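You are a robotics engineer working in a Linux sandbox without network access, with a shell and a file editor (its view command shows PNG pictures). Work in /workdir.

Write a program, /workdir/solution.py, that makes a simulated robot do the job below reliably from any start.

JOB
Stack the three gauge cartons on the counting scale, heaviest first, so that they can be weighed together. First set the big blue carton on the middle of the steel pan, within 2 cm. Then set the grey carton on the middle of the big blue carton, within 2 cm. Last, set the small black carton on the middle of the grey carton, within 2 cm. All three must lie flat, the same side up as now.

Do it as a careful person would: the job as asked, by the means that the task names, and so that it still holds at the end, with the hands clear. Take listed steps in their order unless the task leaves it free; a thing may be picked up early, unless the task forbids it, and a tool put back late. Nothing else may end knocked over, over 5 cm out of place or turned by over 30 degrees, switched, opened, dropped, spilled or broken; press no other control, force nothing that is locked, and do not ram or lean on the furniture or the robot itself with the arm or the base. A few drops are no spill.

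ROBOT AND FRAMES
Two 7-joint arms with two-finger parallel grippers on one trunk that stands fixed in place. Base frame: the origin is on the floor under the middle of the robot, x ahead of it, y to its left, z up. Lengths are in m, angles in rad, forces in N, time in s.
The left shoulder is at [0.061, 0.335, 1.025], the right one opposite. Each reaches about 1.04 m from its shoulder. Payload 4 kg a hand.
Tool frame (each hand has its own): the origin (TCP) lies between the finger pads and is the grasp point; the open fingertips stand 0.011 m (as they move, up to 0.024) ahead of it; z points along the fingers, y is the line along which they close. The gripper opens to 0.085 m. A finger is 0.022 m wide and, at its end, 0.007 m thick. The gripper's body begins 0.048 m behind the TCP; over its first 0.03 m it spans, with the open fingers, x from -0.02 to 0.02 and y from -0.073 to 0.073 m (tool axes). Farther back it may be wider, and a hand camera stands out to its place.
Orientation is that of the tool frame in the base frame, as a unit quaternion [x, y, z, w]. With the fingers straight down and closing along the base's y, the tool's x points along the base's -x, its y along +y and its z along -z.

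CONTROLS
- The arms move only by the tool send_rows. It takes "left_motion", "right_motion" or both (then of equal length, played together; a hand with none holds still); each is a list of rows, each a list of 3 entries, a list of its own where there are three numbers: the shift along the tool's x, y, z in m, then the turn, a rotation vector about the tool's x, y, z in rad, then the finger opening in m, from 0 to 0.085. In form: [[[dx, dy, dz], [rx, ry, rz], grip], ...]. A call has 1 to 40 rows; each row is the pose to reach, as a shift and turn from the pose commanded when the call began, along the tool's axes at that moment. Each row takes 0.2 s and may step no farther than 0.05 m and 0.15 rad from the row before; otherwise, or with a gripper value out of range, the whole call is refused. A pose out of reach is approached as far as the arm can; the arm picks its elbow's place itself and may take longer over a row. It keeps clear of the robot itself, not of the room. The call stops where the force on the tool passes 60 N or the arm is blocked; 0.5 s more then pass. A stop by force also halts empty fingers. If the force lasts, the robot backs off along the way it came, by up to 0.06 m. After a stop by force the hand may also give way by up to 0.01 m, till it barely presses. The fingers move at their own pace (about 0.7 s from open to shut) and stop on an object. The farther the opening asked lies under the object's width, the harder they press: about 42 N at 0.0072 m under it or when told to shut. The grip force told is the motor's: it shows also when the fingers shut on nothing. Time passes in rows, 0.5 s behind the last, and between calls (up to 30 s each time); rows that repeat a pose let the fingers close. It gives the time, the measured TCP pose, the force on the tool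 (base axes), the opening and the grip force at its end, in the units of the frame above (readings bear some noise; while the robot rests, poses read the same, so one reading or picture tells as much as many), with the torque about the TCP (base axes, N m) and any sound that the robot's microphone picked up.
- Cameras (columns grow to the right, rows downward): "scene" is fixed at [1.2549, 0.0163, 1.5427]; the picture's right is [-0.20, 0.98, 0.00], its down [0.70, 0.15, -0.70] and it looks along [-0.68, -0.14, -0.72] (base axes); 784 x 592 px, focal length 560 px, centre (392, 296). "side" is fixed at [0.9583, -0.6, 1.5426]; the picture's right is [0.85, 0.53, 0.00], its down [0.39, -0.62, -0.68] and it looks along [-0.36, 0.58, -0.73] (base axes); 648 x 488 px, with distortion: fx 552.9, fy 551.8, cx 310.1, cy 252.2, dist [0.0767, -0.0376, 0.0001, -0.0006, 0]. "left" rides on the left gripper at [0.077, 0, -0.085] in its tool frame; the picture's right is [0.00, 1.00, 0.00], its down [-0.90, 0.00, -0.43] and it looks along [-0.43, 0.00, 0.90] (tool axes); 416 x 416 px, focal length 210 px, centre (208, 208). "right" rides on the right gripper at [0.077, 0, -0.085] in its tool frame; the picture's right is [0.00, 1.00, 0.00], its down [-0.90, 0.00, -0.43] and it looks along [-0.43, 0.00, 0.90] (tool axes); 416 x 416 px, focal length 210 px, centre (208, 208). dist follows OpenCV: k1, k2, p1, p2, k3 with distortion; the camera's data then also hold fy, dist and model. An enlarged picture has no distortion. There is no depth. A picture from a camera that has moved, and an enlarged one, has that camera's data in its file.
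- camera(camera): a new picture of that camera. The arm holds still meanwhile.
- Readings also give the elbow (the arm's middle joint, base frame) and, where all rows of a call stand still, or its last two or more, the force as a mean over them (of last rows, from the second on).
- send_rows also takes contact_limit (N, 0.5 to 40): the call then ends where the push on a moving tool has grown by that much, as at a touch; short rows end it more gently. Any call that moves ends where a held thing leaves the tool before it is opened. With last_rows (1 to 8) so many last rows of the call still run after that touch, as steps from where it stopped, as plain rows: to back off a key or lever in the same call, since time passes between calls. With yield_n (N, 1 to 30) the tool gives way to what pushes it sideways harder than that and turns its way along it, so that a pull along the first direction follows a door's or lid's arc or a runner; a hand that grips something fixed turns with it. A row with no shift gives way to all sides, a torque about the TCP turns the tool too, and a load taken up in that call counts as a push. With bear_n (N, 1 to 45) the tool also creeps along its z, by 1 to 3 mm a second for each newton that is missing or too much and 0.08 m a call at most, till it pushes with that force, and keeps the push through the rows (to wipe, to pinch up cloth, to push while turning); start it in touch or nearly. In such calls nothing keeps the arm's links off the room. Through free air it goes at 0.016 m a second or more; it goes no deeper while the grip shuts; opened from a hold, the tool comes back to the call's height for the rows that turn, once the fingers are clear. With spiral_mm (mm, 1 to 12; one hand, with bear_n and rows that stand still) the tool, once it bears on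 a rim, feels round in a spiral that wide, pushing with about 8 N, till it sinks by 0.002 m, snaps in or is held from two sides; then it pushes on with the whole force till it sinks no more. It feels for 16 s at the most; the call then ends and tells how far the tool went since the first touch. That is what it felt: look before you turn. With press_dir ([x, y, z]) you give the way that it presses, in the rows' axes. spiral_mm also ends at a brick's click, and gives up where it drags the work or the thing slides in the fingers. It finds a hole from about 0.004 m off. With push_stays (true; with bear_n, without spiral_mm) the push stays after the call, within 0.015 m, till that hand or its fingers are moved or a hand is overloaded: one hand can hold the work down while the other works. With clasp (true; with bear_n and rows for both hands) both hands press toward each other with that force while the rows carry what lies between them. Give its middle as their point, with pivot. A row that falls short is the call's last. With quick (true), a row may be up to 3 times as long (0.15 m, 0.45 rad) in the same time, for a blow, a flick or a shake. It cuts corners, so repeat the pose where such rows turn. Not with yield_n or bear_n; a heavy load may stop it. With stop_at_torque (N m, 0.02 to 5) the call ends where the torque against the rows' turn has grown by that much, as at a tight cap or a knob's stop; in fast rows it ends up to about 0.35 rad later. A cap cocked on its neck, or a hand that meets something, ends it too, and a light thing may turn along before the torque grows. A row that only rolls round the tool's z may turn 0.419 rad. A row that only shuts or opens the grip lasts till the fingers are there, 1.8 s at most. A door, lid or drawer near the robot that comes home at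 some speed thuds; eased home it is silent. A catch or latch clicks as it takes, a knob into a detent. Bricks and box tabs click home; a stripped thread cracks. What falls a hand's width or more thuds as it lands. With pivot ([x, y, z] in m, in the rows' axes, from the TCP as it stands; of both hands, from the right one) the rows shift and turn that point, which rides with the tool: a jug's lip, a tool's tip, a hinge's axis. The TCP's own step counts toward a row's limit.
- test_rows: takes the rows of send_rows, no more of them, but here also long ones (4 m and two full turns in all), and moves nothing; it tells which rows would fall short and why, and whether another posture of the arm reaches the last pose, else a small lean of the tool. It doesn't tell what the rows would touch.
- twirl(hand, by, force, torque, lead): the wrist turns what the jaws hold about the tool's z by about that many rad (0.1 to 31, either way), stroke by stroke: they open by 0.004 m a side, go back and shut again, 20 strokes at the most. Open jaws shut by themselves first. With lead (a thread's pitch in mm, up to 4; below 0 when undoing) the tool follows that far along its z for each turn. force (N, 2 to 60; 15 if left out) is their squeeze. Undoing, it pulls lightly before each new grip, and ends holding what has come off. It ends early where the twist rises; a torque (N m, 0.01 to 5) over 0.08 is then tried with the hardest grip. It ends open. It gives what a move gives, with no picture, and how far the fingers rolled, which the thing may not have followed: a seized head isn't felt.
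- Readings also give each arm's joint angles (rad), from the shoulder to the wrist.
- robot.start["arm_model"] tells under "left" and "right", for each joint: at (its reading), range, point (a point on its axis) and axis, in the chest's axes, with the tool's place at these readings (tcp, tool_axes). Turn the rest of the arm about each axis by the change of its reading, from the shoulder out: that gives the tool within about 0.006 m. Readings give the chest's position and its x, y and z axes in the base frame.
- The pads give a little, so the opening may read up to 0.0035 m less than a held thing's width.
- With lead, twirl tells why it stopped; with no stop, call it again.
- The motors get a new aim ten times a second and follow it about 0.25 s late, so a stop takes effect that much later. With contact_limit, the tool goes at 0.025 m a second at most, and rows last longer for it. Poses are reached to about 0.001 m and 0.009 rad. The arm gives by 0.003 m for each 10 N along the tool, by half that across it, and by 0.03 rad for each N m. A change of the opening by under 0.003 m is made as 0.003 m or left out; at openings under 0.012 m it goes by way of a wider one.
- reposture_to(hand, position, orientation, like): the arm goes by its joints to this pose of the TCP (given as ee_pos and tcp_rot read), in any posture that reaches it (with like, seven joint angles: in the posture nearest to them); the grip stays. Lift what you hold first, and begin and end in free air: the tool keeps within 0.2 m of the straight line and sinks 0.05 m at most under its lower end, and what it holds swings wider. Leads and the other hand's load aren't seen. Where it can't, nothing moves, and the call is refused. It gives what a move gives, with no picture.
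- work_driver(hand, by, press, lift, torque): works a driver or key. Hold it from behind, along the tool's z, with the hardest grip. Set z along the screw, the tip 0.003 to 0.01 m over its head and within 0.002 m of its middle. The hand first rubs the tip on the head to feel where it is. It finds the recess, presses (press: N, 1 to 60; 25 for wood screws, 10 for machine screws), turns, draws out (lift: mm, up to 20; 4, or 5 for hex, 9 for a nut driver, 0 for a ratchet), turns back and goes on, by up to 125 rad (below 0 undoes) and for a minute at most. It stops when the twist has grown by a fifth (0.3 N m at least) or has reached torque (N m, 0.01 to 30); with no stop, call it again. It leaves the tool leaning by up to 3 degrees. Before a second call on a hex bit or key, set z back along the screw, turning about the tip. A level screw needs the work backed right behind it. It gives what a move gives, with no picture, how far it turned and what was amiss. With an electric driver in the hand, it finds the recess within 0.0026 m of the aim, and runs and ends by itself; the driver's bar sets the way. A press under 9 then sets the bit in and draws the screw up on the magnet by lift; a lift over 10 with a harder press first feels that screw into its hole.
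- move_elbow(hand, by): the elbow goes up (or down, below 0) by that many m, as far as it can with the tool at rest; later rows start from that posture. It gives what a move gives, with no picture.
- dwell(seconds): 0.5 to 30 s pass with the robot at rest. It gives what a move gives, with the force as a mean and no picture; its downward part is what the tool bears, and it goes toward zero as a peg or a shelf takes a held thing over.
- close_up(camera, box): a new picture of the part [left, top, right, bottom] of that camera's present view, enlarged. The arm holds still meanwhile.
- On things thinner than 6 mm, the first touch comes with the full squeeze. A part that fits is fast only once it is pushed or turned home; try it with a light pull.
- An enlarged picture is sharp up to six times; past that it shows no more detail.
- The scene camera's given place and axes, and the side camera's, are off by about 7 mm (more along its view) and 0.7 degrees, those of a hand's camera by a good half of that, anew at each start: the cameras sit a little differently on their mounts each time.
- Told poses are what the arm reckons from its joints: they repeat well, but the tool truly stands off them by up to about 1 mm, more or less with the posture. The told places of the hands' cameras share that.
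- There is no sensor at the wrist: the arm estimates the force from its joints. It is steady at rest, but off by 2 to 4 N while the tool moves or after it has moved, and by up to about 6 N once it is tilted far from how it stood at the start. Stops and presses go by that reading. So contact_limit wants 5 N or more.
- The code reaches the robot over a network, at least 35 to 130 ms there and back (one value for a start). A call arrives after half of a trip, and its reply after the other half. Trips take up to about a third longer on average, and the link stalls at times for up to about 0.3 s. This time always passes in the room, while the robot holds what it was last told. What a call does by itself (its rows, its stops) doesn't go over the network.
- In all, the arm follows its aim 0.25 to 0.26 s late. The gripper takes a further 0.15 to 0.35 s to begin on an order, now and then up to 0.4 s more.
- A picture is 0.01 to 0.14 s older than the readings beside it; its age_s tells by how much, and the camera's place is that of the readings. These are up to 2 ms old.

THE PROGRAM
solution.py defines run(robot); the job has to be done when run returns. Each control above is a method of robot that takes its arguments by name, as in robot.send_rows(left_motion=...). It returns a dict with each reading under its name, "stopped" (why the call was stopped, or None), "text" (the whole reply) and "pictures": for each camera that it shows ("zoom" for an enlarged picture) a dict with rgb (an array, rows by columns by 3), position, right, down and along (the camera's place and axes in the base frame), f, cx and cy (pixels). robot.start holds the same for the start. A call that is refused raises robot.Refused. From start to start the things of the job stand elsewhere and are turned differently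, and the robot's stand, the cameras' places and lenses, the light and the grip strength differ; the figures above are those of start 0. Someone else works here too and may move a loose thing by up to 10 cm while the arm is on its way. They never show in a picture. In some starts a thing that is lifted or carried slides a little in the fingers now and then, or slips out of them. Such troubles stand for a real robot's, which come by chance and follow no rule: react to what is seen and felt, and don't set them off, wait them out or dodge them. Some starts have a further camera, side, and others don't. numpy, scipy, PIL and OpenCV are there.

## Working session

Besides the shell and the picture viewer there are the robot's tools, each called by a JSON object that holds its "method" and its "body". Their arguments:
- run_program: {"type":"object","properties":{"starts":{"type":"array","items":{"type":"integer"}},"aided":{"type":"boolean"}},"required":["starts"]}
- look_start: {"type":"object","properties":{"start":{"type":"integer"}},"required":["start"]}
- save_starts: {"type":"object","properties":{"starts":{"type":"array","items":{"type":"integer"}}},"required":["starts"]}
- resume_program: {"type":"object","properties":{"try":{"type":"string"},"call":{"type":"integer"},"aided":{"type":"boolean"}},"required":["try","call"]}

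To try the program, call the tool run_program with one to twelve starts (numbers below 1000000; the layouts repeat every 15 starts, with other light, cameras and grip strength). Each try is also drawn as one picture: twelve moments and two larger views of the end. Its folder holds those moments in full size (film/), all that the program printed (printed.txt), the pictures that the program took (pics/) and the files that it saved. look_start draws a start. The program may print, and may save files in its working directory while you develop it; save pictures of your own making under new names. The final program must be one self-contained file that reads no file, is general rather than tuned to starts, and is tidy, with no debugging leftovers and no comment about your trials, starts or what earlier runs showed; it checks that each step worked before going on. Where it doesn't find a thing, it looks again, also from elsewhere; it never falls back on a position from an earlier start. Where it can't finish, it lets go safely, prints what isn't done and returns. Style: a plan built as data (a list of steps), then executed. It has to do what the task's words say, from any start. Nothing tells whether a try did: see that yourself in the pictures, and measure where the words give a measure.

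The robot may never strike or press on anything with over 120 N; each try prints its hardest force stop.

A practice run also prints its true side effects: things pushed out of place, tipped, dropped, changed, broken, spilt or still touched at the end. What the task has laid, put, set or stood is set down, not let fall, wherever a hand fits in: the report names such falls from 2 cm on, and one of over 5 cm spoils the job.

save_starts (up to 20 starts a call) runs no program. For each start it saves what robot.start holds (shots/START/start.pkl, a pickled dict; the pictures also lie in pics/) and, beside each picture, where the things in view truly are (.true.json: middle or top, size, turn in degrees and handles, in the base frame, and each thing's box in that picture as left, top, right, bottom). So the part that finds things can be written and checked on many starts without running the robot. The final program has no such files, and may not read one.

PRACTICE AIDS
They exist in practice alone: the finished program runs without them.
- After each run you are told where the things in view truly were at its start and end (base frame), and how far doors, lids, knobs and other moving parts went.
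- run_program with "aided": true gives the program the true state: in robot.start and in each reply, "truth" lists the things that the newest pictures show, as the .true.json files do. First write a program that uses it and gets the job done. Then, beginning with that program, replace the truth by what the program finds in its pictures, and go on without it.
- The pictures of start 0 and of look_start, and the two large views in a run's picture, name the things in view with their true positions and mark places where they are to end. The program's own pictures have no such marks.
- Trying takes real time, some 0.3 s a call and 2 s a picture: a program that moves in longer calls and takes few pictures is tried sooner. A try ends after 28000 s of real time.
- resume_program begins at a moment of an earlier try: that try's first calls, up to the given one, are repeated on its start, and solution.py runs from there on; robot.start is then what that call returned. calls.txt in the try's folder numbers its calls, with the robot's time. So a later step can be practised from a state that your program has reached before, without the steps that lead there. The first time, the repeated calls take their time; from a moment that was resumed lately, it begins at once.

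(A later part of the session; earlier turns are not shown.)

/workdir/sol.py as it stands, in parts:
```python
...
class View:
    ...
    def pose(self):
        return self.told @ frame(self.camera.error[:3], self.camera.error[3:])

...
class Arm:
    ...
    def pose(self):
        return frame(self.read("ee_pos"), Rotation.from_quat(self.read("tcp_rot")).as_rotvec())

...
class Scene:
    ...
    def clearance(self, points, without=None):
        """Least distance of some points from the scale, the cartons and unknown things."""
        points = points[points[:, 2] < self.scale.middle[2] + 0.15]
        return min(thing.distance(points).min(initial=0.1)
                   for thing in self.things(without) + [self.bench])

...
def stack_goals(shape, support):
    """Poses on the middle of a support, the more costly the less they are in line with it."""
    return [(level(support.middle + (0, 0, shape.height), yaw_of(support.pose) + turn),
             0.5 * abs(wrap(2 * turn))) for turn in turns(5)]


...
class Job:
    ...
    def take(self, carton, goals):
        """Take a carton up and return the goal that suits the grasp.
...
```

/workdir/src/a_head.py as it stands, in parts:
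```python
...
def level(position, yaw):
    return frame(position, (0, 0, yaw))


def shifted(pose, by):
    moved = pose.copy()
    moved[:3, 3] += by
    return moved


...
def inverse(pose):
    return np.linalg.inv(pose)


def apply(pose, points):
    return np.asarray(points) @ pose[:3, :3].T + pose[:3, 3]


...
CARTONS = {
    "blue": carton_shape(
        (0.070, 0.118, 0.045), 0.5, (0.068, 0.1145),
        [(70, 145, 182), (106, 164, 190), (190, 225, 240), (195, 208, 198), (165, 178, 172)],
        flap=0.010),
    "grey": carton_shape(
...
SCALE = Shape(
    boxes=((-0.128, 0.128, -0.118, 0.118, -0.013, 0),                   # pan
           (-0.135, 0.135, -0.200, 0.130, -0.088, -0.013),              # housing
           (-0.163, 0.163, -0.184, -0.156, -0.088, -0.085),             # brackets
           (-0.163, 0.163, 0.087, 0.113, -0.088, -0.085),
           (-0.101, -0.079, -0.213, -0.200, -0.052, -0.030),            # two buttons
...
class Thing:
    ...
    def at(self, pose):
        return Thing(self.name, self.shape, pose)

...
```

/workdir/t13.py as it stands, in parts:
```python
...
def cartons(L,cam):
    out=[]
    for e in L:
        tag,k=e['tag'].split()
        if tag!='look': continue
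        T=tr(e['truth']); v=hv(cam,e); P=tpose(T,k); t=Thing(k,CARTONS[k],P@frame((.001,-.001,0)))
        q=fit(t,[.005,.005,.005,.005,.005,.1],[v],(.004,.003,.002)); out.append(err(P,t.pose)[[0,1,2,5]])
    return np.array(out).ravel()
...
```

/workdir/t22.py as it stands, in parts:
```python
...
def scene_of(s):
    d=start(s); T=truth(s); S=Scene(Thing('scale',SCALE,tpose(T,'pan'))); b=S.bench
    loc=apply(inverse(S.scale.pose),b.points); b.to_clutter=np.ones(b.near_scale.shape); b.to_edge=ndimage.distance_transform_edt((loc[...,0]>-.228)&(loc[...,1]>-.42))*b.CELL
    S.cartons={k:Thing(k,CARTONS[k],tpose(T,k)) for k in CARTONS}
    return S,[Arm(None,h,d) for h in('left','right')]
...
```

```bash
cd /workdir; cat > t27.py <<'EOF'
from t22 import *
seed=int(sys.argv[1]); rng=np.random.default_rng(seed)
class Fake(Job):
    def __init__(s,S,arms): s.scene,s.arms,s.arm,s.failed,s.eased,s.held,s.log=S,arms,arms[1],[],set(),None,[]
    def pick(s,c,g): s.arm=g.arm; s.held=s.scene.cartons.pop(c.name); s.log.append(f'{c.name[:3]}:{g.arm.side[0]}{g.worth:.1f}')
    def put_down(s,goal): s.scene.cartons[s.held.name]=s.held.at(goal); s.held=None
    def drag(s,c,tool,shift): s.scene.cartons[c.name]=c.at(shifted(c.pose,shift*.85)); s.log.append(f'drag{np.linalg.norm(shift)*100:.0f}')
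for n in range(int(sys.argv[2])):
    s=rng.integers(15); S,arms=scene_of(s); S.cartons={}; b=S.bench
    loc=apply(inverse(S.scale.pose),b.points); b.to_clutter=ndimage.distance_transform_edt(~((loc[...,0]>.19)&(loc[...,0]<.37)&(loc[...,1]>-.36)&(loc[...,1]<-.19)))*b.CELL
    where=[]
    for k in CARTONS:
        while True:
            u,v,a=rng.uniform(-.21,.22),rng.uniform(-.39,0),rng.choice([0,0,rng.uniform(-1.6,1.6)])
            c=Thing(k,CARTONS[k],S.scale.pose@level((u,v,CARTONS[k].height-SCALE.height),a))
            if S.clearance(c.skin+(0,0,.003))>.003 and b.at(b.to_edge,[c.middle])[0]>.03 and b.at(b.to_edge,c.skin).min()>0: break
        S.cartons[k]=c; where.append((round(u,3),round(v,3),round(np.degrees(a))))
    J=Fake(S,arms); base=S.scale; ok=True; t0=time.time()
    for k in CARTONS:
        for t in range(6):
            try: goal=J.take(S.cartons[k],stack_goals(CARTONS[k],base))
            except Setback as e: J.log.append(str(e)); ok=False; break
            if J.held: J.put_down(goal); base=S.cartons[k]; break
        else: ok=False
        if not ok: break
    if not ok or len(J.log)>5: print('ok  ' if ok else 'FAIL',s,[tuple(map(float,w)) for w in where],' '.join(J.log),f'{time.time()-t0:.0f}s',flush=True)
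print('done')
EOF
(timeout 560 python t27.py 1 60 > m1.txt 2>&1 &) ; timeout 560 python t27.py 2 60 > m2.txt 2>&1; sleep 10; cat m1.txt m2.txt
```

```text
FAIL 5 [(0.136, -0.286, 0.0), (-0.125, -0.295, 0.0), (0.205, -0.12, 61.0)] blu:r2.0 gre:r3.1 the fingers have no room at the black carton 2s
FAIL 5 [(0.196, -0.073, 0.0), (-0.102, -0.351, 0.0), (0.068, -0.281, 39.0)] the fingers have no room at the blue carton 1s
FAIL 3 [(0.205, -0.093, 38.0), (-0.139, -0.269, 0.0), (-0.056, -0.356, -24.0)] the fingers have no room at the blue carton 1s
FAIL 12 [(-0.154, -0.263, 82.0), (0.205, -0.003, 0.0), (0.006, -0.302, -74.0)] blu:r3.1 the fingers have no room at the grey carton 2s
FAIL 5 [(0.1, -0.338, 0.0), (0.217, -0.017, 0.0), (-0.191, -0.051, 0.0)] blu:r2.0 the fingers have no room at the grey carton 2s
FAIL 14 [(-0.039, -0.308, -14.0), (0.08, -0.366, 62.0), (0.208, -0.063, -90.0)] blu:r2.3 gre:r3.1 the fingers have no room at the black carton 2s
FAIL 7 [(0.191, -0.019, 0.0), (-0.187, -0.063, 0.0), (-0.195, -0.319, 0.0)] the fingers have no room at the blue carton 1s
FAIL 14 [(-0.035, -0.332, -90.0), (0.065, -0.3, 0.0), (0.186, -0.085, 0.0)] blu:r2.3 gre:r3.1 the fingers have no room at the black carton 3s
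FAIL 10 [(0.013, -0.326, 43.0), (0.18, -0.028, 0.0), (-0.108, -0.367, 87.0)] blu:l2.7 the fingers have no room at the grey carton 2s
FAIL 14 [(0.08, -0.327, 16.0), (0.191, -0.035, 0.0), (-0.099, -0.271, 0.0)] blu:r2.3 the fingers have no room at the grey carton 2s
FAIL 11 [(-0.187, -0.313, 0.0), (0.052, -0.309, -33.0), (0.167, -0.008, 0.0)] blu:r3.1 gre:r3.1 the fingers have no room at the black carton 3s
FAIL 7 [(-0.086, -0.348, 0.0), (0.198, -0.103, 0.0), (-0.198, -0.043, -7.0)] blu:l1.8 the fingers have no room at the grey carton 1s
FAIL 5 [(0.175, -0.08, 0.0), (-0.135, -0.291, 0.0), (0.057, -0.295, 0.0)] the fingers have no room at the blue carton 1s
FAIL 5 [(-0.059, -0.321, 0.0), (0.027, -0.33, 0.0), (0.179, -0.103, 0.0)] blu:r2.0 gre:r3.1 the fingers have no room at the black carton 2s
FAIL 4 [(0.057, -0.306, 0.0), (-0.07, -0.338, 0.0), (0.195, -0.091, 42.0)] blu:r2.0 gre:r3.1 the fingers have no room at the black carton 1s
FAIL 10 [(-0.098, -0.268, -87.0), (-0.165, -0.078, 0.0), (0.21, -0.009, 60.0)] blu:l1.8 drag5 drag16 gre:l2.6 the fingers have no room at the black carton 22s
FAIL 7 [(-0.174, -0.315, 0.0), (-0.012, -0.317, 0.0), (0.219, -0.041, 0.0)] blu:l1.8 gre:r1.8 the fingers have no room at the black carton 2s
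FAIL 13 [(0.193, -0.059, -18.0), (0.032, -0.348, 0.0), (-0.061, -0.282, 32.0)] the fingers have no room at the blue carton 1s
done
FAIL 12 [(-0.042, -0.317, 0.0), (0.173, -0.088, 0.0), (-0.165, -0.311, 0.0)] blu:r3.1 the fingers have no room at the grey carton 4s
FAIL 7 [(0.193, -0.097, 14.0), (-0.185, -0.007, 0.0), (-0.184, -0.308, 12.0)] the fingers have no room at the blue carton 1s
FAIL 6 [(-0.006, -0.319, 0.0), (0.174, -0.017, 0.0), (-0.137, -0.25, 0.0)] blu:r2.5 the fingers have no room at the grey carton 2s
ok   2 [(0.2, -0.087, 0.0), (-0.052, -0.295, 0.0), (-0.17, -0.105, 0.0)] drag3 blu:r3.1 gre:r3.1 drag3 drag10 bla:r2.7 24s
FAIL 12 [(-0.143, -0.334, 0.0), (0.192, -0.076, 0.0), (0.003, -0.293, 0.0)] blu:r3.1 the fingers have no room at the grey carton 3s
FAIL 0 [(0.049, -0.346, 59.0), (0.198, -0.026, 0.0), (-0.073, -0.316, 0.0)] blu:r3.1 the fingers have no room at the grey carton 2s
FAIL 9 [(-0.111, -0.308, 0.0), (0.044, -0.338, 34.0), (0.202, -0.102, 91.0)] blu:l2.6 gre:l3.1 the fingers have no room at the black carton 2s
FAIL 11 [(0.025, -0.344, 0.0), (0.13, -0.275, 0.0), (0.177, -0.046, 0.0)] blu:r3.1 gre:r3.1 the fingers have no room at the black carton 3s
FAIL 4 [(0.127, -0.33, 0.0), (0.208, -0.055, 55.0), (-0.043, -0.27, 0.0)] blu:r2.0 the fingers have no room at the grey carton 1s
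FAIL 7 [(0.201, -0.071, 0.0), (-0.19, -0.074, 0.0), (-0.135, -0.257, 0.0)] the fingers have no room at the blue carton 1s
FAIL 5 [(0.214, -0.003, -42.0), (0.098, -0.347, 0.0), (-0.13, -0.268, 0.0)] the fingers have no room at the blue carton 1s
FAIL 14 [(0.203, -0.037, 84.0), (-0.079, -0.271, 75.0), (-0.177, -0.246, 0.0)] the fingers have no room at the blue carton 1s
FAIL 8 [(-0.137, -0.349, 0.0), (0.219, -0.08, 86.0), (0.126, -0.283, 0.0)] blu:r3.1 drag7 the fingers have no room at the grey carton 3s
FAIL 3 [(-0.133, -0.289, 0.0), (-0.182, -0.068, 0.0), (0.192, -0.036, 0.0)] blu:r2.8 drag2 gre:r1.4 the fingers have no room at the black carton 16s
FAIL 9 [(-0.151, -0.321, -50.0), (0.188, -0.047, -25.0), (0.026, -0.351, 0.0)] blu:l2.6 the fingers have no room at the grey carton 3s
FAIL 10 [(-0.18, -0.073, 0.0), (0.192, -0.011, 0.0), (-0.065, -0.277, 0.0)] drag2 drag2 blu:l0.6 the fingers have no room at the grey carton 19s
FAIL 2 [(0.19, -0.005, 0.0), (0.144, -0.29, 0.0), (-0.155, -0.373, 60.0)] the fingers have no room at the blue carton 2s
FAIL 9 [(0.184, -0.023, -4.0), (-0.122, -0.341, 0.0), (0.145, -0.301, 0.0)] the fingers have no room at the blue carton 1s
FAIL 7 [(-0.154, -0.262, 36.0), (-0.167, -0.074, 0.0), (0.187, -0.075, 0.0)] blu:r3.1 blu:l1.8 drag4 gre:l1.7 the fingers have no room at the black carton 10s
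FAIL 12 [(0.102, -0.341, -59.0), (-0.114, -0.353, 56.0), (0.17, -0.06, 0.0)] blu:r3.1 gre:r3.1 the fingers have no room at the black carton 3s
FAIL 6 [(-0.081, -0.319, 0.0), (0.218, -0.091, -74.0), (0.081, -0.314, 64.0)] blu:l2.6 the fingers have no room at the grey carton 2s
FAIL 0 [(-0.107, -0.26, -84.0), (-0.197, -0.151, 0.0), (0.191, -0.01, 4.0)] blu:r2.1 gre:r1.8 gre:r3.1 the fingers have no room at the black carton 7s
FAIL 3 [(0.211, -0.011, 0.0), (0.039, -0.28, 0.0), (-0.12, -0.37, 68.0)] the fingers have no room at the blue carton 2s
FAIL 4 [(0.213, -0.027, 0.0), (0.151, -0.276, 0.0), (-0.14, -0.344, 0.0)] the fingers have no room at the blue carton 2s
done
```

```bash
cd /workdir; ls; cat build.sh; cat dbg.sh; wc -l src/*.py sol.py; cat x_dbg.py
```

```text
bench.pkl
build.sh
cal3.pkl
cams.pkl
dbg.sh
dev.py
ed.py
ik.py
lv.npy
m1.txt
m2.txt
pics
rep.py
runs
shots
sol.py
solution.py
src
start0
t1.py
t10.py
t11.py
t12.py
t13.py
t14.py
t15.py
t16.py
t17.py
t18.py
t19.py
t2.py
t20.py
t21.py
t22.py
t23.py
t24.py
t25.py
t26.py
t27.py
t3.py
t4.py
t5.py
t6.py
t7.py
t8.py
t9.py
tex.pkl
tl.py
truth.py
v1.py
x_cal.py
x_dbg.py
cat /workdir/src/[a-y]_*.py > /workdir/sol.py
cd /workdir; sh build.sh; cat sol.py x_dbg.py > solution.py; python -c "import solution"
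   271 src/a_head.py
   275 src/b_vision.py
   152 src/c_arm.py
   175 src/d_scene.py
   158 src/e_plan.py
   489 src/f_job.py
  1520 sol.py
  3040 total


# ---- development wrapper
import pickle, time, traceback
_run=run
def run(robot):
    LOG=[]; out=open('dbg.txt','w'); TR={}; np.set_printoptions(precision=1,suppress=True,linewidth=200); J=[]
    def say(*a): print(*a,file=out,flush=True)
    def upd(r):
        for t in r.get('truth') or []:
            if t['name']=='gauge carton': h=min(t['size']); TR['blue' if h>.04 else 'grey' if h>.026 else 'black']=t
    def terr(c):
        t=TR.get(c.name)
        if not t: return ''
        mid=apply(c.pose,(0,-.004 if c.name=='blue' else 0,-c.shape.height/2)); return f" err{(mid-t['centre'])@c.pose[:3,:3]*1000} tilt {t.get('tilt')}/{np.degrees(lean_of(c.pose)):.0f}"
    class R:
        Refused=robot.Refused; start=robot.start
        def __getattr__(s,n):
            def f(**k):
                r=getattr(robot,n)(**k); upd(r); job=J[0]
                if n=='camera':
                    LOG.append(dict(camera=k['camera'],pic=r['pictures'][k['camera']],truth=r.get('truth'),reading={a:b for a,b in job.readings.items() if a not in('pictures','truth','arm_model')})); say(f'    pic#{len(LOG)-1}',k['camera'])
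                elif n=='test_rows':
                    if 'every row' not in r['text']: say('    TEST',r['text'])
                else:
                    h=k.get('hand') or ('left' if 'left_motion' in k else 'right')
                    if r['stopped'] or n!='send_rows' or len(k)>1 or r[h+'_grasp_force']>3:
                        say('   ',n[:4],h[0],f"t{r['t']:.0f}",np.array(r[h+'_ee_pos'])*1000,'w',r[h+'_width'],'g',r[h+'_grasp_force'],'f',r[h+'_force'],(r['stopped'] or '')[:90],*[(a,b) for a,b in r.items() if 'sound' in a or 'heard' in a])
                return r
            return f
    def spy(cls,n,show):
        o=getattr(cls,n)
        def f(self,*a,**k):
            try: r=o(self,*a,**k)
            except Setback as e: say(f'  !{n}: {e}'); raise
            s=show(self,a,r)
            if s is not None: say(' ',n,s)
            return r
        setattr(cls,n,f); return cls,n,o
    def pre(cls,n,show):
        o=getattr(cls,n)
        def f(self,*a,**k): say(n.upper(),show(self,a),f'cpu{time.process_time()-c0:.0f}'); return o(self,*a,**k)
        setattr(cls,n,f); return cls,n,o
    c0=time.process_time()
    m=lambda s,a,r:f"{getattr(a[0],'name',a[0])} {np.array(s.last)*100} "+(f"{r.middle*1000} yaw{np.degrees(yaw_of(r.pose)):.0f}{terr(r)}" if r else 'NONE')
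    undo=[spy(Job,'__init__',lambda s,a,r:J.append(s)),spy(Scene,'measure',m),spy(Scene,'measure_held',lambda s,a,r:m(s,a,r)+(f" slide{np.r_[step_between(a[0].pose,r.pose)[0]*1000,np.degrees(step_between(a[0].pose,r.pose)[1])]}" if r else '')),
      spy(Job,'inspect',lambda s,a,r:f'{r} {s.scene and s.scene.scale.middle*1000} {s.arm.camera.error*1000}'),spy(Job,'feel_down',lambda s,a,r:f'{r*1000:.1f}'),
      pre(Job,'pick',lambda s,a:f"{a[0].name} {a[1].arm.side} tilt{np.degrees(np.arctan2(a[1].local[1,2],-a[1].local[2,2])):.0f} {a[1].local[:3,3]*1000} w{a[1].worth:.2f} open{a[1].opening:.3f} out{a[1].way_out*1000} goal{a[1].goal[:3,3]*1000}"),
      pre(Job,'find',lambda s,a:a[0]),pre(Job,'drag',lambda s,a:f'{a[0].name} {a[2]*1000}'),pre(Job,'put_down',lambda s,a:a[0][:3,3]*1000),pre(Job,'recover',lambda s,a:''),pre(Job,'unload',lambda s,a:''),spy(Arm,'reposture',lambda s,a,r:f"{r} {s.read('joint angles')}"),spy(Arm,'move',lambda s,a,r:None),spy(Job,'pick',lambda s,a,r:None),spy(Job,'put_down',lambda s,a,r:None),pre(Job,'park',lambda s,a:a[0].side)]
    upd(robot.start)
    try: _run(R())
    finally:
        for cls,n,o in undo[::-1]: setattr(cls,n,o)
        say('END cpu',time.process_time()-c0); pickle.dump(LOG,open('log.pkl','wb'))
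        if J and J[0].scene: pickle.dump(J[0].scene.bench.strangeness.astype(np.float16),open('bench.pkl','wb'))
```

```bash
cd /workdir; cat src/a_head.py src/b_vision.py
```

```text
"""Stack the three gauge cartons on the counting scale, heaviest first.

The job is the list PLAN at the end of this file. Scale and cartons are found by matching
their known shapes to the pictures, every grasp is chosen with a model of the hand and the
arm, and every step is checked with the hand camera before the next one begins.

Poses are 4 x 4 matrices. The origin of a thing is the middle of its top face (for the scale,
of its pan), with x across it, y along it and z up. A box is (x0, x1, y0, y1, z0, z1).
"""
import itertools
from dataclasses import dataclass
from functools import lru_cache

import cv2
import numpy as np
from scipy import fft, ndimage
from scipy.optimize import least_squares
from scipy.spatial.transform import Rotation


# ------------------------------------------------------------------------------ geometry

def frame(position=(0, 0, 0), turn=(0, 0, 0)):
    pose = np.eye(4)
    pose[:3, :3] = Rotation.from_rotvec(turn).as_matrix()
    pose[:3, 3] = position
    return pose


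def level(position, yaw):
    return frame(position, (0, 0, yaw))


def shifted(pose, by):
    moved = pose.copy()
    moved[:3, 3] += by
    return moved


def raised(pose, by):
    return shifted(pose, (0, 0, by))


def no_lower_than(pose, height):
    return raised(pose, max(height - pose[2, 3], 0))


def inverse(pose):
    return np.linalg.inv(pose)


def apply(pose, points):
    return np.asarray(points) @ pose[:3, :3].T + pose[:3, 3]


def yaw_of(pose):
    return np.arctan2(pose[1, 0], pose[0, 0])


def lean_of(pose):
    return np.arccos(np.clip(pose[2, 2], -1, 1))


def wrap(angle):
    return (angle + np.pi) % (2 * np.pi) - np.pi


def beyond(value, noise):
    """The part of a measured value that cannot be put down to noise."""
    return value - np.clip(value, -noise, noise)


def turns(step, reach=180):
    """Angles from -reach to reach, both given in degrees."""
    return np.radians(np.arange(-reach, reach + (reach < 180), step))


def step_between(start, end):
    """Shift and rotation vector that lead from one pose to another, in the first one's axes."""
    step = inverse(start) @ end
    return step[:3, 3], Rotation.from_matrix(step[:3, :3]).as_rotvec()


def apart(one, other):
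    """Horizontal distance between two poses."""
    return float(np.linalg.norm(one[:2, 3] - other[:2, 3]))


def line(start, end, shift_step, turn_step):
    """Poses along the straight way from start (left out) to end."""
    shift, turn = step_between(start, end)
    count = int(np.ceil(max(np.linalg.norm(shift) / shift_step,
                            np.linalg.norm(turn) / turn_step, 1)))
    return [start @ frame(shift * i / count, turn * i / count) for i in range(1, count + 1)]


def tool_pose(position, heading, tilt):
    """The tool leaning from straight down toward the heading, with its camera on top."""
    ahead, up = np.array([np.cos(heading), np.sin(heading), 0]), np.array([0, 0, 1])
    x = np.cos(tilt) * ahead + np.sin(tilt) * up
    z = np.sin(tilt) * ahead - np.cos(tilt) * up
    pose = frame(position)
    pose[:3, :3] = np.column_stack([x, np.cross(z, x), z])
    return pose


def box_distance(points, boxes):
    """Signed distance of each point from the nearest of some boxes."""
    nearest = np.full(points.shape[:-1], np.inf)
    for box in np.asarray(boxes):
        gaps = np.maximum(box[0::2] - points, points - box[1::2])
        outside = np.sqrt((np.maximum(gaps, 0) ** 2).sum(-1))
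        nearest = np.minimum(nearest, outside + np.minimum(gaps.max(-1), 0))
    return nearest


def box_blocks(eye, points, boxes, margin):
    """Which points lie behind one of the boxes, each grown by the margin."""
    with np.errstate(divide="ignore", invalid="ignore"):
        scale = 1 / (points - eye)
        blocked = np.zeros(points.shape[:-1], bool)
        for box in np.asarray(boxes):
            low, high = (box[0::2] - margin - eye) * scale, (box[1::2] + margin - eye) * scale
            enter, leave = np.minimum(low, high).max(-1), np.maximum(low, high).min(-1)
            blocked |= (enter < leave) & (enter > 0) & (enter < 1)
    return blocked


@lru_cache(maxsize=None)
def box_skin(boxes):
    """Points spread over the faces of some boxes, more densely on the small ones."""
    skin = []
    for box in np.asarray(boxes):
        low, high = box[0::2], box[1::2]
        spacing = np.clip((high - low).min() / 3, 0.006, 0.015)
        axes = [np.linspace(a, b, int(np.ceil((b - a) / spacing)) + 1) for a, b in zip(low, high)]
        points = np.stack(np.meshgrid(*axes), -1).reshape(-1, 3)
        skin.append(points[(np.isclose(points, low) | np.isclose(points, high)).any(1)])
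    return np.concatenate(skin)


# -------------------------------------------------------------------------------- shapes

@dataclass(frozen=True)
class Shape:
    """What is known of a thing before it is seen."""
    boxes: tuple            # the room that it takes up
    edges: tuple = ()       # (from, to, +1 / -1 / 0: brighter / darker / either on the left)
    patches: tuple = ()     # (x0, x1, y0, y1, colour) painted in turn on its top
    mass: float = 0.0

    @property
    def width(self):
        return self.boxes[0][1] - self.boxes[0][0]

    @property
    def length(self):
        return self.boxes[0][3] - self.boxes[0][2]

    @property
    def height(self):
        return -min(box[4] for box in self.boxes)


def outline(x0, x1, y0, y1, z=0.0, inside=0):
    corners = [(x0, y0, z), (x1, y0, z), (x1, y1, z), (x0, y1, z)]
    return tuple((a, b, inside) for a, b in zip(corners, corners[1:] + corners[:1]))


def carton_shape(size, mass, face, colours, flap=0.0, stains=()):
    """A carton with a title, a rule and a headed label printed on its top face."""
    width, length, height = size
    x, y = face[0] / 2, face[1] / 2
    card, title, rule, label, heading = (
        (x0 * x, x1 * x, y0 * y, y1 * y) for x0, x1, y0, y1 in
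        [(-0.93, 0.93, -0.96, 0.96), (-0.73, 0.73, 0.48, 0.69), (-0.82, 0.82, 0.28, 0.33),
         (-0.70, 0.70, -0.89, -0.16), (-0.60, 0.60, -0.39, -0.25)])
    patches = [(*at, colour) for at, colour in zip((card, title, rule, label, heading), colours)]
    patches[4:4] = [(x0 * x, x1 * x, y0 * y, y1 * y, colour) for x0, x1, y0, y1, colour in stains]
    edges = outline(-x, x, -y, y) + outline(*rule, inside=1)[::2]
    if not stains:
        edges += outline(*label, inside=1)
    boxes = [(-width / 2, width / 2, -length / 2, length / 2, -height, 0)]
    if flap:
        boxes.append((-x, x, -length / 2 - flap, -length / 2, -0.012, 0))
    return Shape(tuple(boxes), edges, tuple(patches), mass)


BENCH_COLOUR = (115, 121, 114)
CARTONS = {
    "blue": carton_shape(
        (0.070, 0.118, 0.045), 0.5, (0.068, 0.1145),
        [(70, 145, 182), (106, 164, 190), (190, 225, 240), (195, 208, 198), (165, 178, 172)],
        flap=0.010),
    "grey": carton_shape(
        (0.050, 0.120, 0.034), 0.3, (0.0484, 0.117),
        [(186, 181, 186), (215, 220, 228), (220, 235, 240), (165, 175, 170), (122, 130, 128)],
        stains=[(-0.05, 0.75, -0.8, 0.1, (130, 132, 132)), (-1, -0.6, -0.05, 0.4, (150, 148, 150))]),
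    "black": carton_shape(
        (0.049, 0.090, 0.018), 0.15, (0.0454, 0.0872),
        [(90, 97, 103), (113, 126, 130), (150, 170, 175), (165, 176, 172), (135, 145, 143)]),
}
DISPLAY = outline(-0.121, 0.061, -0.181, -0.140, -0.013, inside=-1)
SCALE = Shape(
    boxes=((-0.128, 0.128, -0.118, 0.118, -0.013, 0),                   # pan
           (-0.135, 0.135, -0.200, 0.130, -0.088, -0.013),              # housing
           (-0.163, 0.163, -0.184, -0.156, -0.088, -0.085),             # brackets
           (-0.163, 0.163, 0.087, 0.113, -0.088, -0.085),
           (-0.101, -0.079, -0.213, -0.200, -0.052, -0.030),            # two buttons
           (-0.031, -0.009, -0.213, -0.200, -0.052, -0.030),
           (0.067, 0.093, -0.226, -0.200, -0.056, -0.030)),             # power switch
    edges=DISPLAY + outline(-0.128, 0.128, -0.118, 0.118))
OPEN = 0.085


def finger_advance(opening):
    """How far the fingers have swung forward, against the wide open hand."""
    return np.sqrt(0.0575 ** 2 - (0.037 - (OPEN - opening) / 2) ** 2) - 0.044


@lru_cache(maxsize=None)
def hand_shape(opening):
    """Gripper and wrist in the tool frame; the first box is a pad."""
    y, z = opening / 2, finger_advance(opening)

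    def link(half_width, start, end, pieces):
        return [(-half_width, half_width, a - 0.0055, a + 0.0055, b - 0.0055, b + 0.0055)
                for a, b in np.linspace(start, end, pieces)]

    finger = [(-0.011, 0.011, y, y + 0.007, z - 0.0265, z + 0.011),
              (-0.0075, 0.0075, y + 0.007, y + 0.014, z - 0.033, z + 0.0045),
              (-0.0135, 0.0135, y + 0.007, y + 0.031, z - 0.046, z - 0.034)]
    finger += link(0.0135, (y + 0.0255, z - 0.048), (0.032 + 0.030 * (opening / OPEN) ** 0.25,
                                                    2 * z - 0.088), 4)
    finger += link(0.0185, (y + 0.0075, z - 0.034), (0.0132, -0.0775), 6)
    body = [(-0.018, 0.018, -0.022, 0.022, -0.065, -0.048),             # palm
            (-0.020, 0.020, -0.042, 0.042, -0.103, -0.065),
            (-0.038, 0.038, -0.038, 0.038, -0.142, -0.103),
            (-0.056, -0.032, -0.025, 0.025, -0.121, -0.082),            # connector
            (0.079, 0.097, -0.014, 0.014, -0.118, -0.086),              # camera
            (0.030, 0.078, -0.046, 0.046, -0.170, -0.138),
            (-0.044, 0.044, -0.044, 0.044, -0.350, -0.142)]             # wrist
    mirrored = [(x0, x1, -y1, -y0, z0, z1) for x0, x1, y0, y1, z0, z1 in finger]
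    return Shape(tuple(finger + mirrored + body))


@dataclass
class Thing:
    name: str
    shape: Shape
    pose: np.ndarray

    def at(self, pose):
        return Thing(self.name, self.shape, pose)

    @property
    def middle(self):
        return self.pose[:3, 3]

    @property
    def skin(self):
        return apply(self.pose, box_skin(self.shape.boxes))

    def distance(self, points):
        return box_distance(apply(inverse(self.pose), points), self.shape.boxes)

    def hides(self, eye, points, margin=0.0):
        local = inverse(self.pose)
        return box_blocks(apply(local, eye), apply(local, points), self.shape.boxes, margin)


# -------------------------------------------------------------------------------- vision

def tones(rgb):
    """Brightness and two hues; exposure and colour cast only add a constant to each."""
    red, green, blue = np.moveaxis(np.log(np.asarray(rgb, np.float32) + 20), -1, 0)
    return np.stack([(red + green + blue) / 3, 2.5 * (red + blue - 2 * green),
                     1.2 * (blue - red)], -1)


def sample(image, pixels):
    grid = (pixels.reshape(-1, pixels.shape[-2], 2) - 0.5).astype(np.float32)
    values = cv2.remap(image, grid, None, cv2.INTER_LINEAR, borderMode=cv2.BORDER_REPLICATE)
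    return values.reshape(pixels.shape[:-1] + image.shape[2:])


class Camera:
    """What the program works out about a camera: its mount's error and the bench's tones."""

    def __init__(self, shift, turn):
        self.doubt = np.repeat([shift, turn], 3)
        self.error = np.zeros(6)
        self.bench = None


class View:
    """One picture, with the parts of the robot that may stand in its way."""

    def __init__(self, camera, picture, blockers):
        self.camera, self.picture, self.blockers = camera, picture, blockers
        self.tones = tones(picture["rgb"])
        self.told = frame(picture["position"])
        self.told[:3, :3] = np.column_stack([picture[axis] for axis in ("right", "down", "along")])

    @property
    def pose(self):
        return self.told @ frame(self.camera.error[:3], self.camera.error[3:])

    def project(self, points):
        local = apply(inverse(self.pose), points)
        x, y = np.moveaxis(local[..., :2] / np.maximum(local[..., 2:], 0.01), -1, 0)
        picture = self.picture
        if picture.get("dist") is not None:
            k1, k2, p1, p2, k3 = picture["dist"]
            r = np.minimum(x * x + y * y, 1.0)
            gain = 1 + r * (k1 + r * (k2 + r * k3))
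            x, y = (x * gain + 2 * p1 * x * y + p2 * (r + 2 * x * x),
                    y * gain + 2 * p2 * x * y + p1 * (r + 2 * y * y))
        return np.stack([picture["f"] * x + picture["cx"],
                         picture.get("fy", picture["f"]) * y + picture["cy"]], -1)

    def pixels_per_metre(self, points):
        return self.picture["f"] / np.maximum(apply(inverse(self.pose), points)[..., 2], 0.01)

    def shows(self, points, others=()):
        """Which points lie in the picture, not behind the robot or one of the other things."""
        pixels = self.project(points)
        shown = ((pixels > 3) & (pixels < np.array(self.tones.shape[1::-1]) - 3)).all(-1)
        eye = self.pose[:3, 3]
        toward = eye - points
        nearer = points + 0.004 * toward / np.linalg.norm(toward, axis=-1, keepdims=True)
        for thing in list(others) + self.blockers:
            shown[shown] = ~thing.hides(eye, nearer[shown], 0.001)
        return shown

    def rectified(self, plane, cells, cell, others=()):
        """The picture laid on a square of a plane: its tones, and where they are valid."""
        points = plane_points(plane, cells, cell)
        blur = max(0.4 * cell * self.pixels_per_metre(plane[:3, 3]), 0.5)
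        image = cv2.GaussianBlur(self.tones, (0, 0), min(blur, 4))
        return sample(image, self.project(points)), self.shows(points, others)


def plane_points(plane, cells, cell):
    along = np.arange(-cells, cells + 1) * cell
    x, y = np.meshgrid(along, along)
    return apply(plane, np.stack([x, y, 0 * x], -1))


@lru_cache(maxsize=2048)
def template(shape, cell, yaw):
    """The top of a shape, turned by yaw: its tones against the bench's, and their weights."""
    x0, x1, y0, y1, card = shape.patches[0]
    fine, cells = 3, int(np.ceil(np.hypot(x1, y1) / cell))
    points = plane_points(level((0, 0, 0), -yaw), cells * fine + 1, cell / fine)
    x, y = points[..., 0], points[..., 1]
    weight = ((abs(x) < x1) & (abs(y) < y1)).astype(np.float32)
    colour = np.full(points.shape, card, np.float32)
    for x0, x1, y0, y1, paint in shape.patches:
        colour[(x > x0) & (x < x1) & (y > y0) & (y < y1)] = paint
    image = cv2.GaussianBlur(tones(colour) - tones(BENCH_COLOUR), (0, 0), 0.5 * fine)
    return image[1::fine, 1::fine], cv2.blur(weight, (fine, fine))[1::fine, 1::fine]


def match(view, shape, plane, span, cell, yaws, others=(), bench=None):
    """Likeness (up to 1) of a shape's top to a picture, for every yaw and place on a plane.

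    Pattern and contrast always count; given the bench's tones, the overall colour does too.
    """
    reach = len(template(shape, cell, 0.0)[1]) // 2
    cells = int(round(span / cell))
    image, valid = view.rectified(plane, cells + reach, cell, others)
    image -= image.mean((0, 1)) if bench is None else bench
    size = (fft.next_fast_len(len(image), True),) * 2

    def spectra(values, weight):
        layers = [*np.moveaxis(values, -1, 0), (values ** 2).sum(-1), np.ones_like(weight)]
        return fft.rfft2(np.array(layers, np.float32) * weight, size)

    seen = spectra(image, valid.astype(np.float32))
    scores = []
    for yaw in yaws:
        values, weight = template(shape, cell, float(yaw))
        model = spectra(values, weight).conj()
        products = [seen * model[4], seen[4] * model[:4], (seen[:3] * model[:3]).sum(0)[None]]
        sums = fft.irfft2(np.concatenate(products), size)[:, :2 * cells + 1, :2 * cells + 1]
        count = np.maximum(sums[4], 1)
        mean = sums / count
        spread_seen = np.maximum(mean[3] - (mean[:3] ** 2).sum(0), 1e-4)
        spread_model = np.maximum(mean[8] - (mean[5:8] ** 2).sum(0), 0.002)
        likeness = (mean[9] - (mean[:3] * mean[5:8]).sum(0)) / np.sqrt(spread_seen * spread_model)
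        likeness *= np.exp(-(np.log(spread_seen / spread_model) / 3.5) ** 2)
        if bench is not None:
            likeness *= np.exp(-((mean[:3] - mean[5:8]) ** 2).sum(0) / 0.5 ** 2)
        scores.append(likeness * np.clip((count / weight.sum() - 0.15) / 0.4, 0, 1))
    return np.array(scores)


def match_edges(view, shape, plane, span, cell, yaws):
    """Like match, by the shape's edges alone: for things whose look changes with the light."""
    pieces = edge_pieces(shape.edges)[0]
    points = pieces.reshape(-1, 3)
    along = np.repeat(pieces[:, -1] - pieces[:, 0], 5, axis=0)
    normal = np.exp(2j * np.arctan2(along[:, 0], -along[:, 1]))
    cells, reach = int(round(span / cell)), int(np.linalg.norm(points, axis=1).max() / cell) + 1
    size = (fft.next_fast_len(2 * (cells + reach) + 1),) * 2
    fields = {}
    for z in set(points[:, 2]):
        image, valid = view.rectified(raised(plane, z), cells + reach, cell)
        rise_y, rise_x = np.gradient(image[..., 0])
        rise = (rise_x + 1j * rise_y) ** 2
        field = ndimage.gaussian_filter(valid * rise / (abs(rise) + 0.03 ** 2), 0.5)
        fields[z] = fft.fft2(field.astype(np.complex64), size)
    scores = []
    for yaw in yaws:
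        column, row, _ = np.round(apply(level((0, 0, 0), yaw), points) / cell + reach).astype(int).T
        total = 0
        for z, field in fields.items():
            model, here = np.zeros(size, np.complex64), points[:, 2] == z
            np.add.at(model, (row[here], column[here]), normal[here] * np.exp(2j * yaw))
            total = total + field * fft.fft2(model).conj()
        scores.append(fft.ifft2(total).real[:2 * cells + 1, :2 * cells + 1] / len(points))
    return np.array(scores)


def peaks(scores, plane, cell, yaws, count, spacing):
    """The best (likeness, pose) pairs of a score table, at least spacing apart."""
    best, turn = scores.max(0), scores.argmax(0)
    cells = len(best) // 2
    rows, columns = np.nonzero(best == ndimage.maximum_filter(best, 2 * int(spacing / cell) + 1))
    order = np.argsort(-best[rows, columns])[:count]
    return [(float(best[r, c]),
             plane @ level(((c - cells) * cell, (r - cells) * cell, 0), yaws[turn[r, c]]))
            for r, c in zip(rows[order], columns[order])]


@lru_cache(maxsize=None)
def edge_pieces(edges):
    """Edges cut into short pieces: five points along each, and its brighter side."""
    points, sides = [], []
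    for start, end, side in edges:
        count = int(np.ceil(np.linalg.norm(np.subtract(end, start)) / 0.016))
        along = (np.arange(5 * count) + 0.5) / (5 * count)
        points.append((start + along[:, None] * np.subtract(end, start)).reshape(count, 5, 3))
        sides += [side] * count
    return np.concatenate(points), np.array(sides)


class Marks:
    """Where a picture shows the edges of a thing, sought within a radius of its present pose."""

    def __init__(self, view, thing, radius, others):
        self.view, self.thing = view, thing
        local, sides = edge_pieces(thing.shape.edges)
        points = apply(thing.pose, local)
        shown = view.shows(points, others).all(1)
        local, sides, points = local[shown], sides[shown], points[shown]
        self.points = local[:, 2]
        if not len(local):
            return
        pixels = view.project(points)
        along = pixels[:, -1] - pixels[:, 0]
        along /= np.linalg.norm(along, axis=1, keepdims=True) + 1e-9
        self.normals = np.column_stack([along[:, 1], -along[:, 0]])
        scale = view.pixels_per_metre(points[:, 2])
        reach = np.maximum(radius * scale, 1.5)[:, None]
        steps = int(2 * reach.max()) + 4
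        offsets = np.arange(-steps, steps + 1) / 2
        across = pixels[:, :, None] + offsets[:, None] * self.normals[:, None, None]
        profile = np.median(sample(view.tones, across), axis=1)
        slope = ndimage.gaussian_filter1d(profile, 1.5, axis=1, order=1) * 2
        contrast = np.sqrt((slope ** 2 * (1, 0.25, 0.25)).sum(-1))
        contrast *= (sides[:, None] * slope[..., 0] >= 0)
        crest = (contrast >= np.roll(contrast, 1, 1)) & (contrast > np.roll(contrast, -1, 1))
        worth = np.sqrt(contrast) * np.exp(-(offsets / reach) ** 2) * crest * (abs(offsets) <= reach)
        rows, best = np.arange(len(local)), np.clip(worth.argmax(1), 1, len(offsets) - 2)
        before, top, after = (contrast[rows, best + k] for k in (-1, 0, 1))
        fine = np.clip((before - after) / np.minimum(2 * (before + after - 2 * top), -1e-9), -1, 1)
        self.places = (pixels[:, 2] * self.normals).sum(1) + offsets[best] + fine / 2
        self.tolerance = np.hypot(0.4, max(0.0006, radius / 6) * scale)
        self.weight = np.clip((top - 0.01) / 0.04, 0, 1) * (worth.max(1) > 0)

    def misfit(self):
        pixels = self.view.project(apply(self.thing.pose, self.points))
        return ((pixels * self.normals).sum(1) - self.places) / self.tolerance


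def fit(thing, doubt, views, radii, others=(), camera=None):
    """Move a thing, or else correct a camera, till the thing's edges lie on those in the pictures.

    doubt is how far each of the six values may be off. Returns the share of the edges in view
    that were found.
    """
    start, values, marks = thing.pose, np.zeros(6) if camera is None else camera.error / doubt, []

    def residuals(trial):
        step = trial * doubt
        if camera is None:
            thing.pose = start @ frame(step[:3], step[3:])
        else:
            camera.error = step
        misfits = [m.weight * np.arcsinh(m.misfit() / 0.8) for m in marks]
        return np.concatenate([0.6 * np.sign(m) * np.minimum(abs(m), 1.5 + 0.1 * abs(m))
                               for m in misfits] + [trial])

    for radius in radii:
        marks = [m for m in (Marks(v, thing, radius, others) for v in views) if len(m.points)]
        values = least_squares(residuals, values, max_nfev=12).x
        residuals(values)
    found = [(abs(m.misfit()) < 2) & (m.weight > 0.3) for m in marks]
    return float(np.concatenate(found).mean()) if found else 0.0


def calibrate(camera, views):
    """Correct a hand camera's mount so that its rays to the same features meet."""
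    detector, features = cv2.SIFT_create(contrastThreshold=0.02, enable_precise_upscale=True), []
    for view in views:
        picture = view.picture
        grey = cv2.cvtColor(np.asarray(picture["rgb"], np.uint8), cv2.COLOR_RGB2GRAY)
        spots, looks = detector.detectAndCompute(grey, None)
        if len(spots) > 10:
            pixels = np.array([spot.pt for spot in spots]) + 0.5 - (picture["cx"], picture["cy"])
            features.append((view, np.column_stack([pixels / picture["f"], np.ones(len(spots))]), looks))

    def meeting(view, rays, other_view, other_rays):
        one, other = view.pose, other_view.pose
        rays, other_rays = rays @ one[:3, :3].T, other_rays @ other[:3, :3].T
        base, normal = other[:3, 3] - one[:3, 3], np.cross(rays, other_rays)
        spread = np.linalg.norm(normal, axis=1) + 1e-9
        depth = (np.cross(base, other_rays) * normal).sum(1) / spread ** 2
        return normal @ base / spread, depth, spread

    pairs = []
    for (view, rays, looks), (other_view, other_rays, other_looks) in itertools.combinations(features, 2):
        same = [best for best, second in cv2.BFMatcher().knnMatch(looks, other_looks, k=2)
                if best.distance < 0.7 * second.distance]
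        ones, others = rays[[m.queryIdx for m in same]], other_rays[[m.trainIdx for m in same]]
        gap, depth, spread = meeting(view, ones, other_view, others)
        sound = (abs(gap) < 0.01) & (depth > 0.15) & (depth < 0.7) & (spread > 0.1)
        pairs.append((0.002 * depth[sound], (view, ones[sound], other_view, others[sound])))

    def residuals(trial):
        camera.error = trial * camera.doubt
        return np.concatenate([meeting(*pair)[0] / noise for noise, pair in pairs] + [trial])

    residuals(least_squares(residuals, camera.error / camera.doubt, loss="cauchy").x)
```

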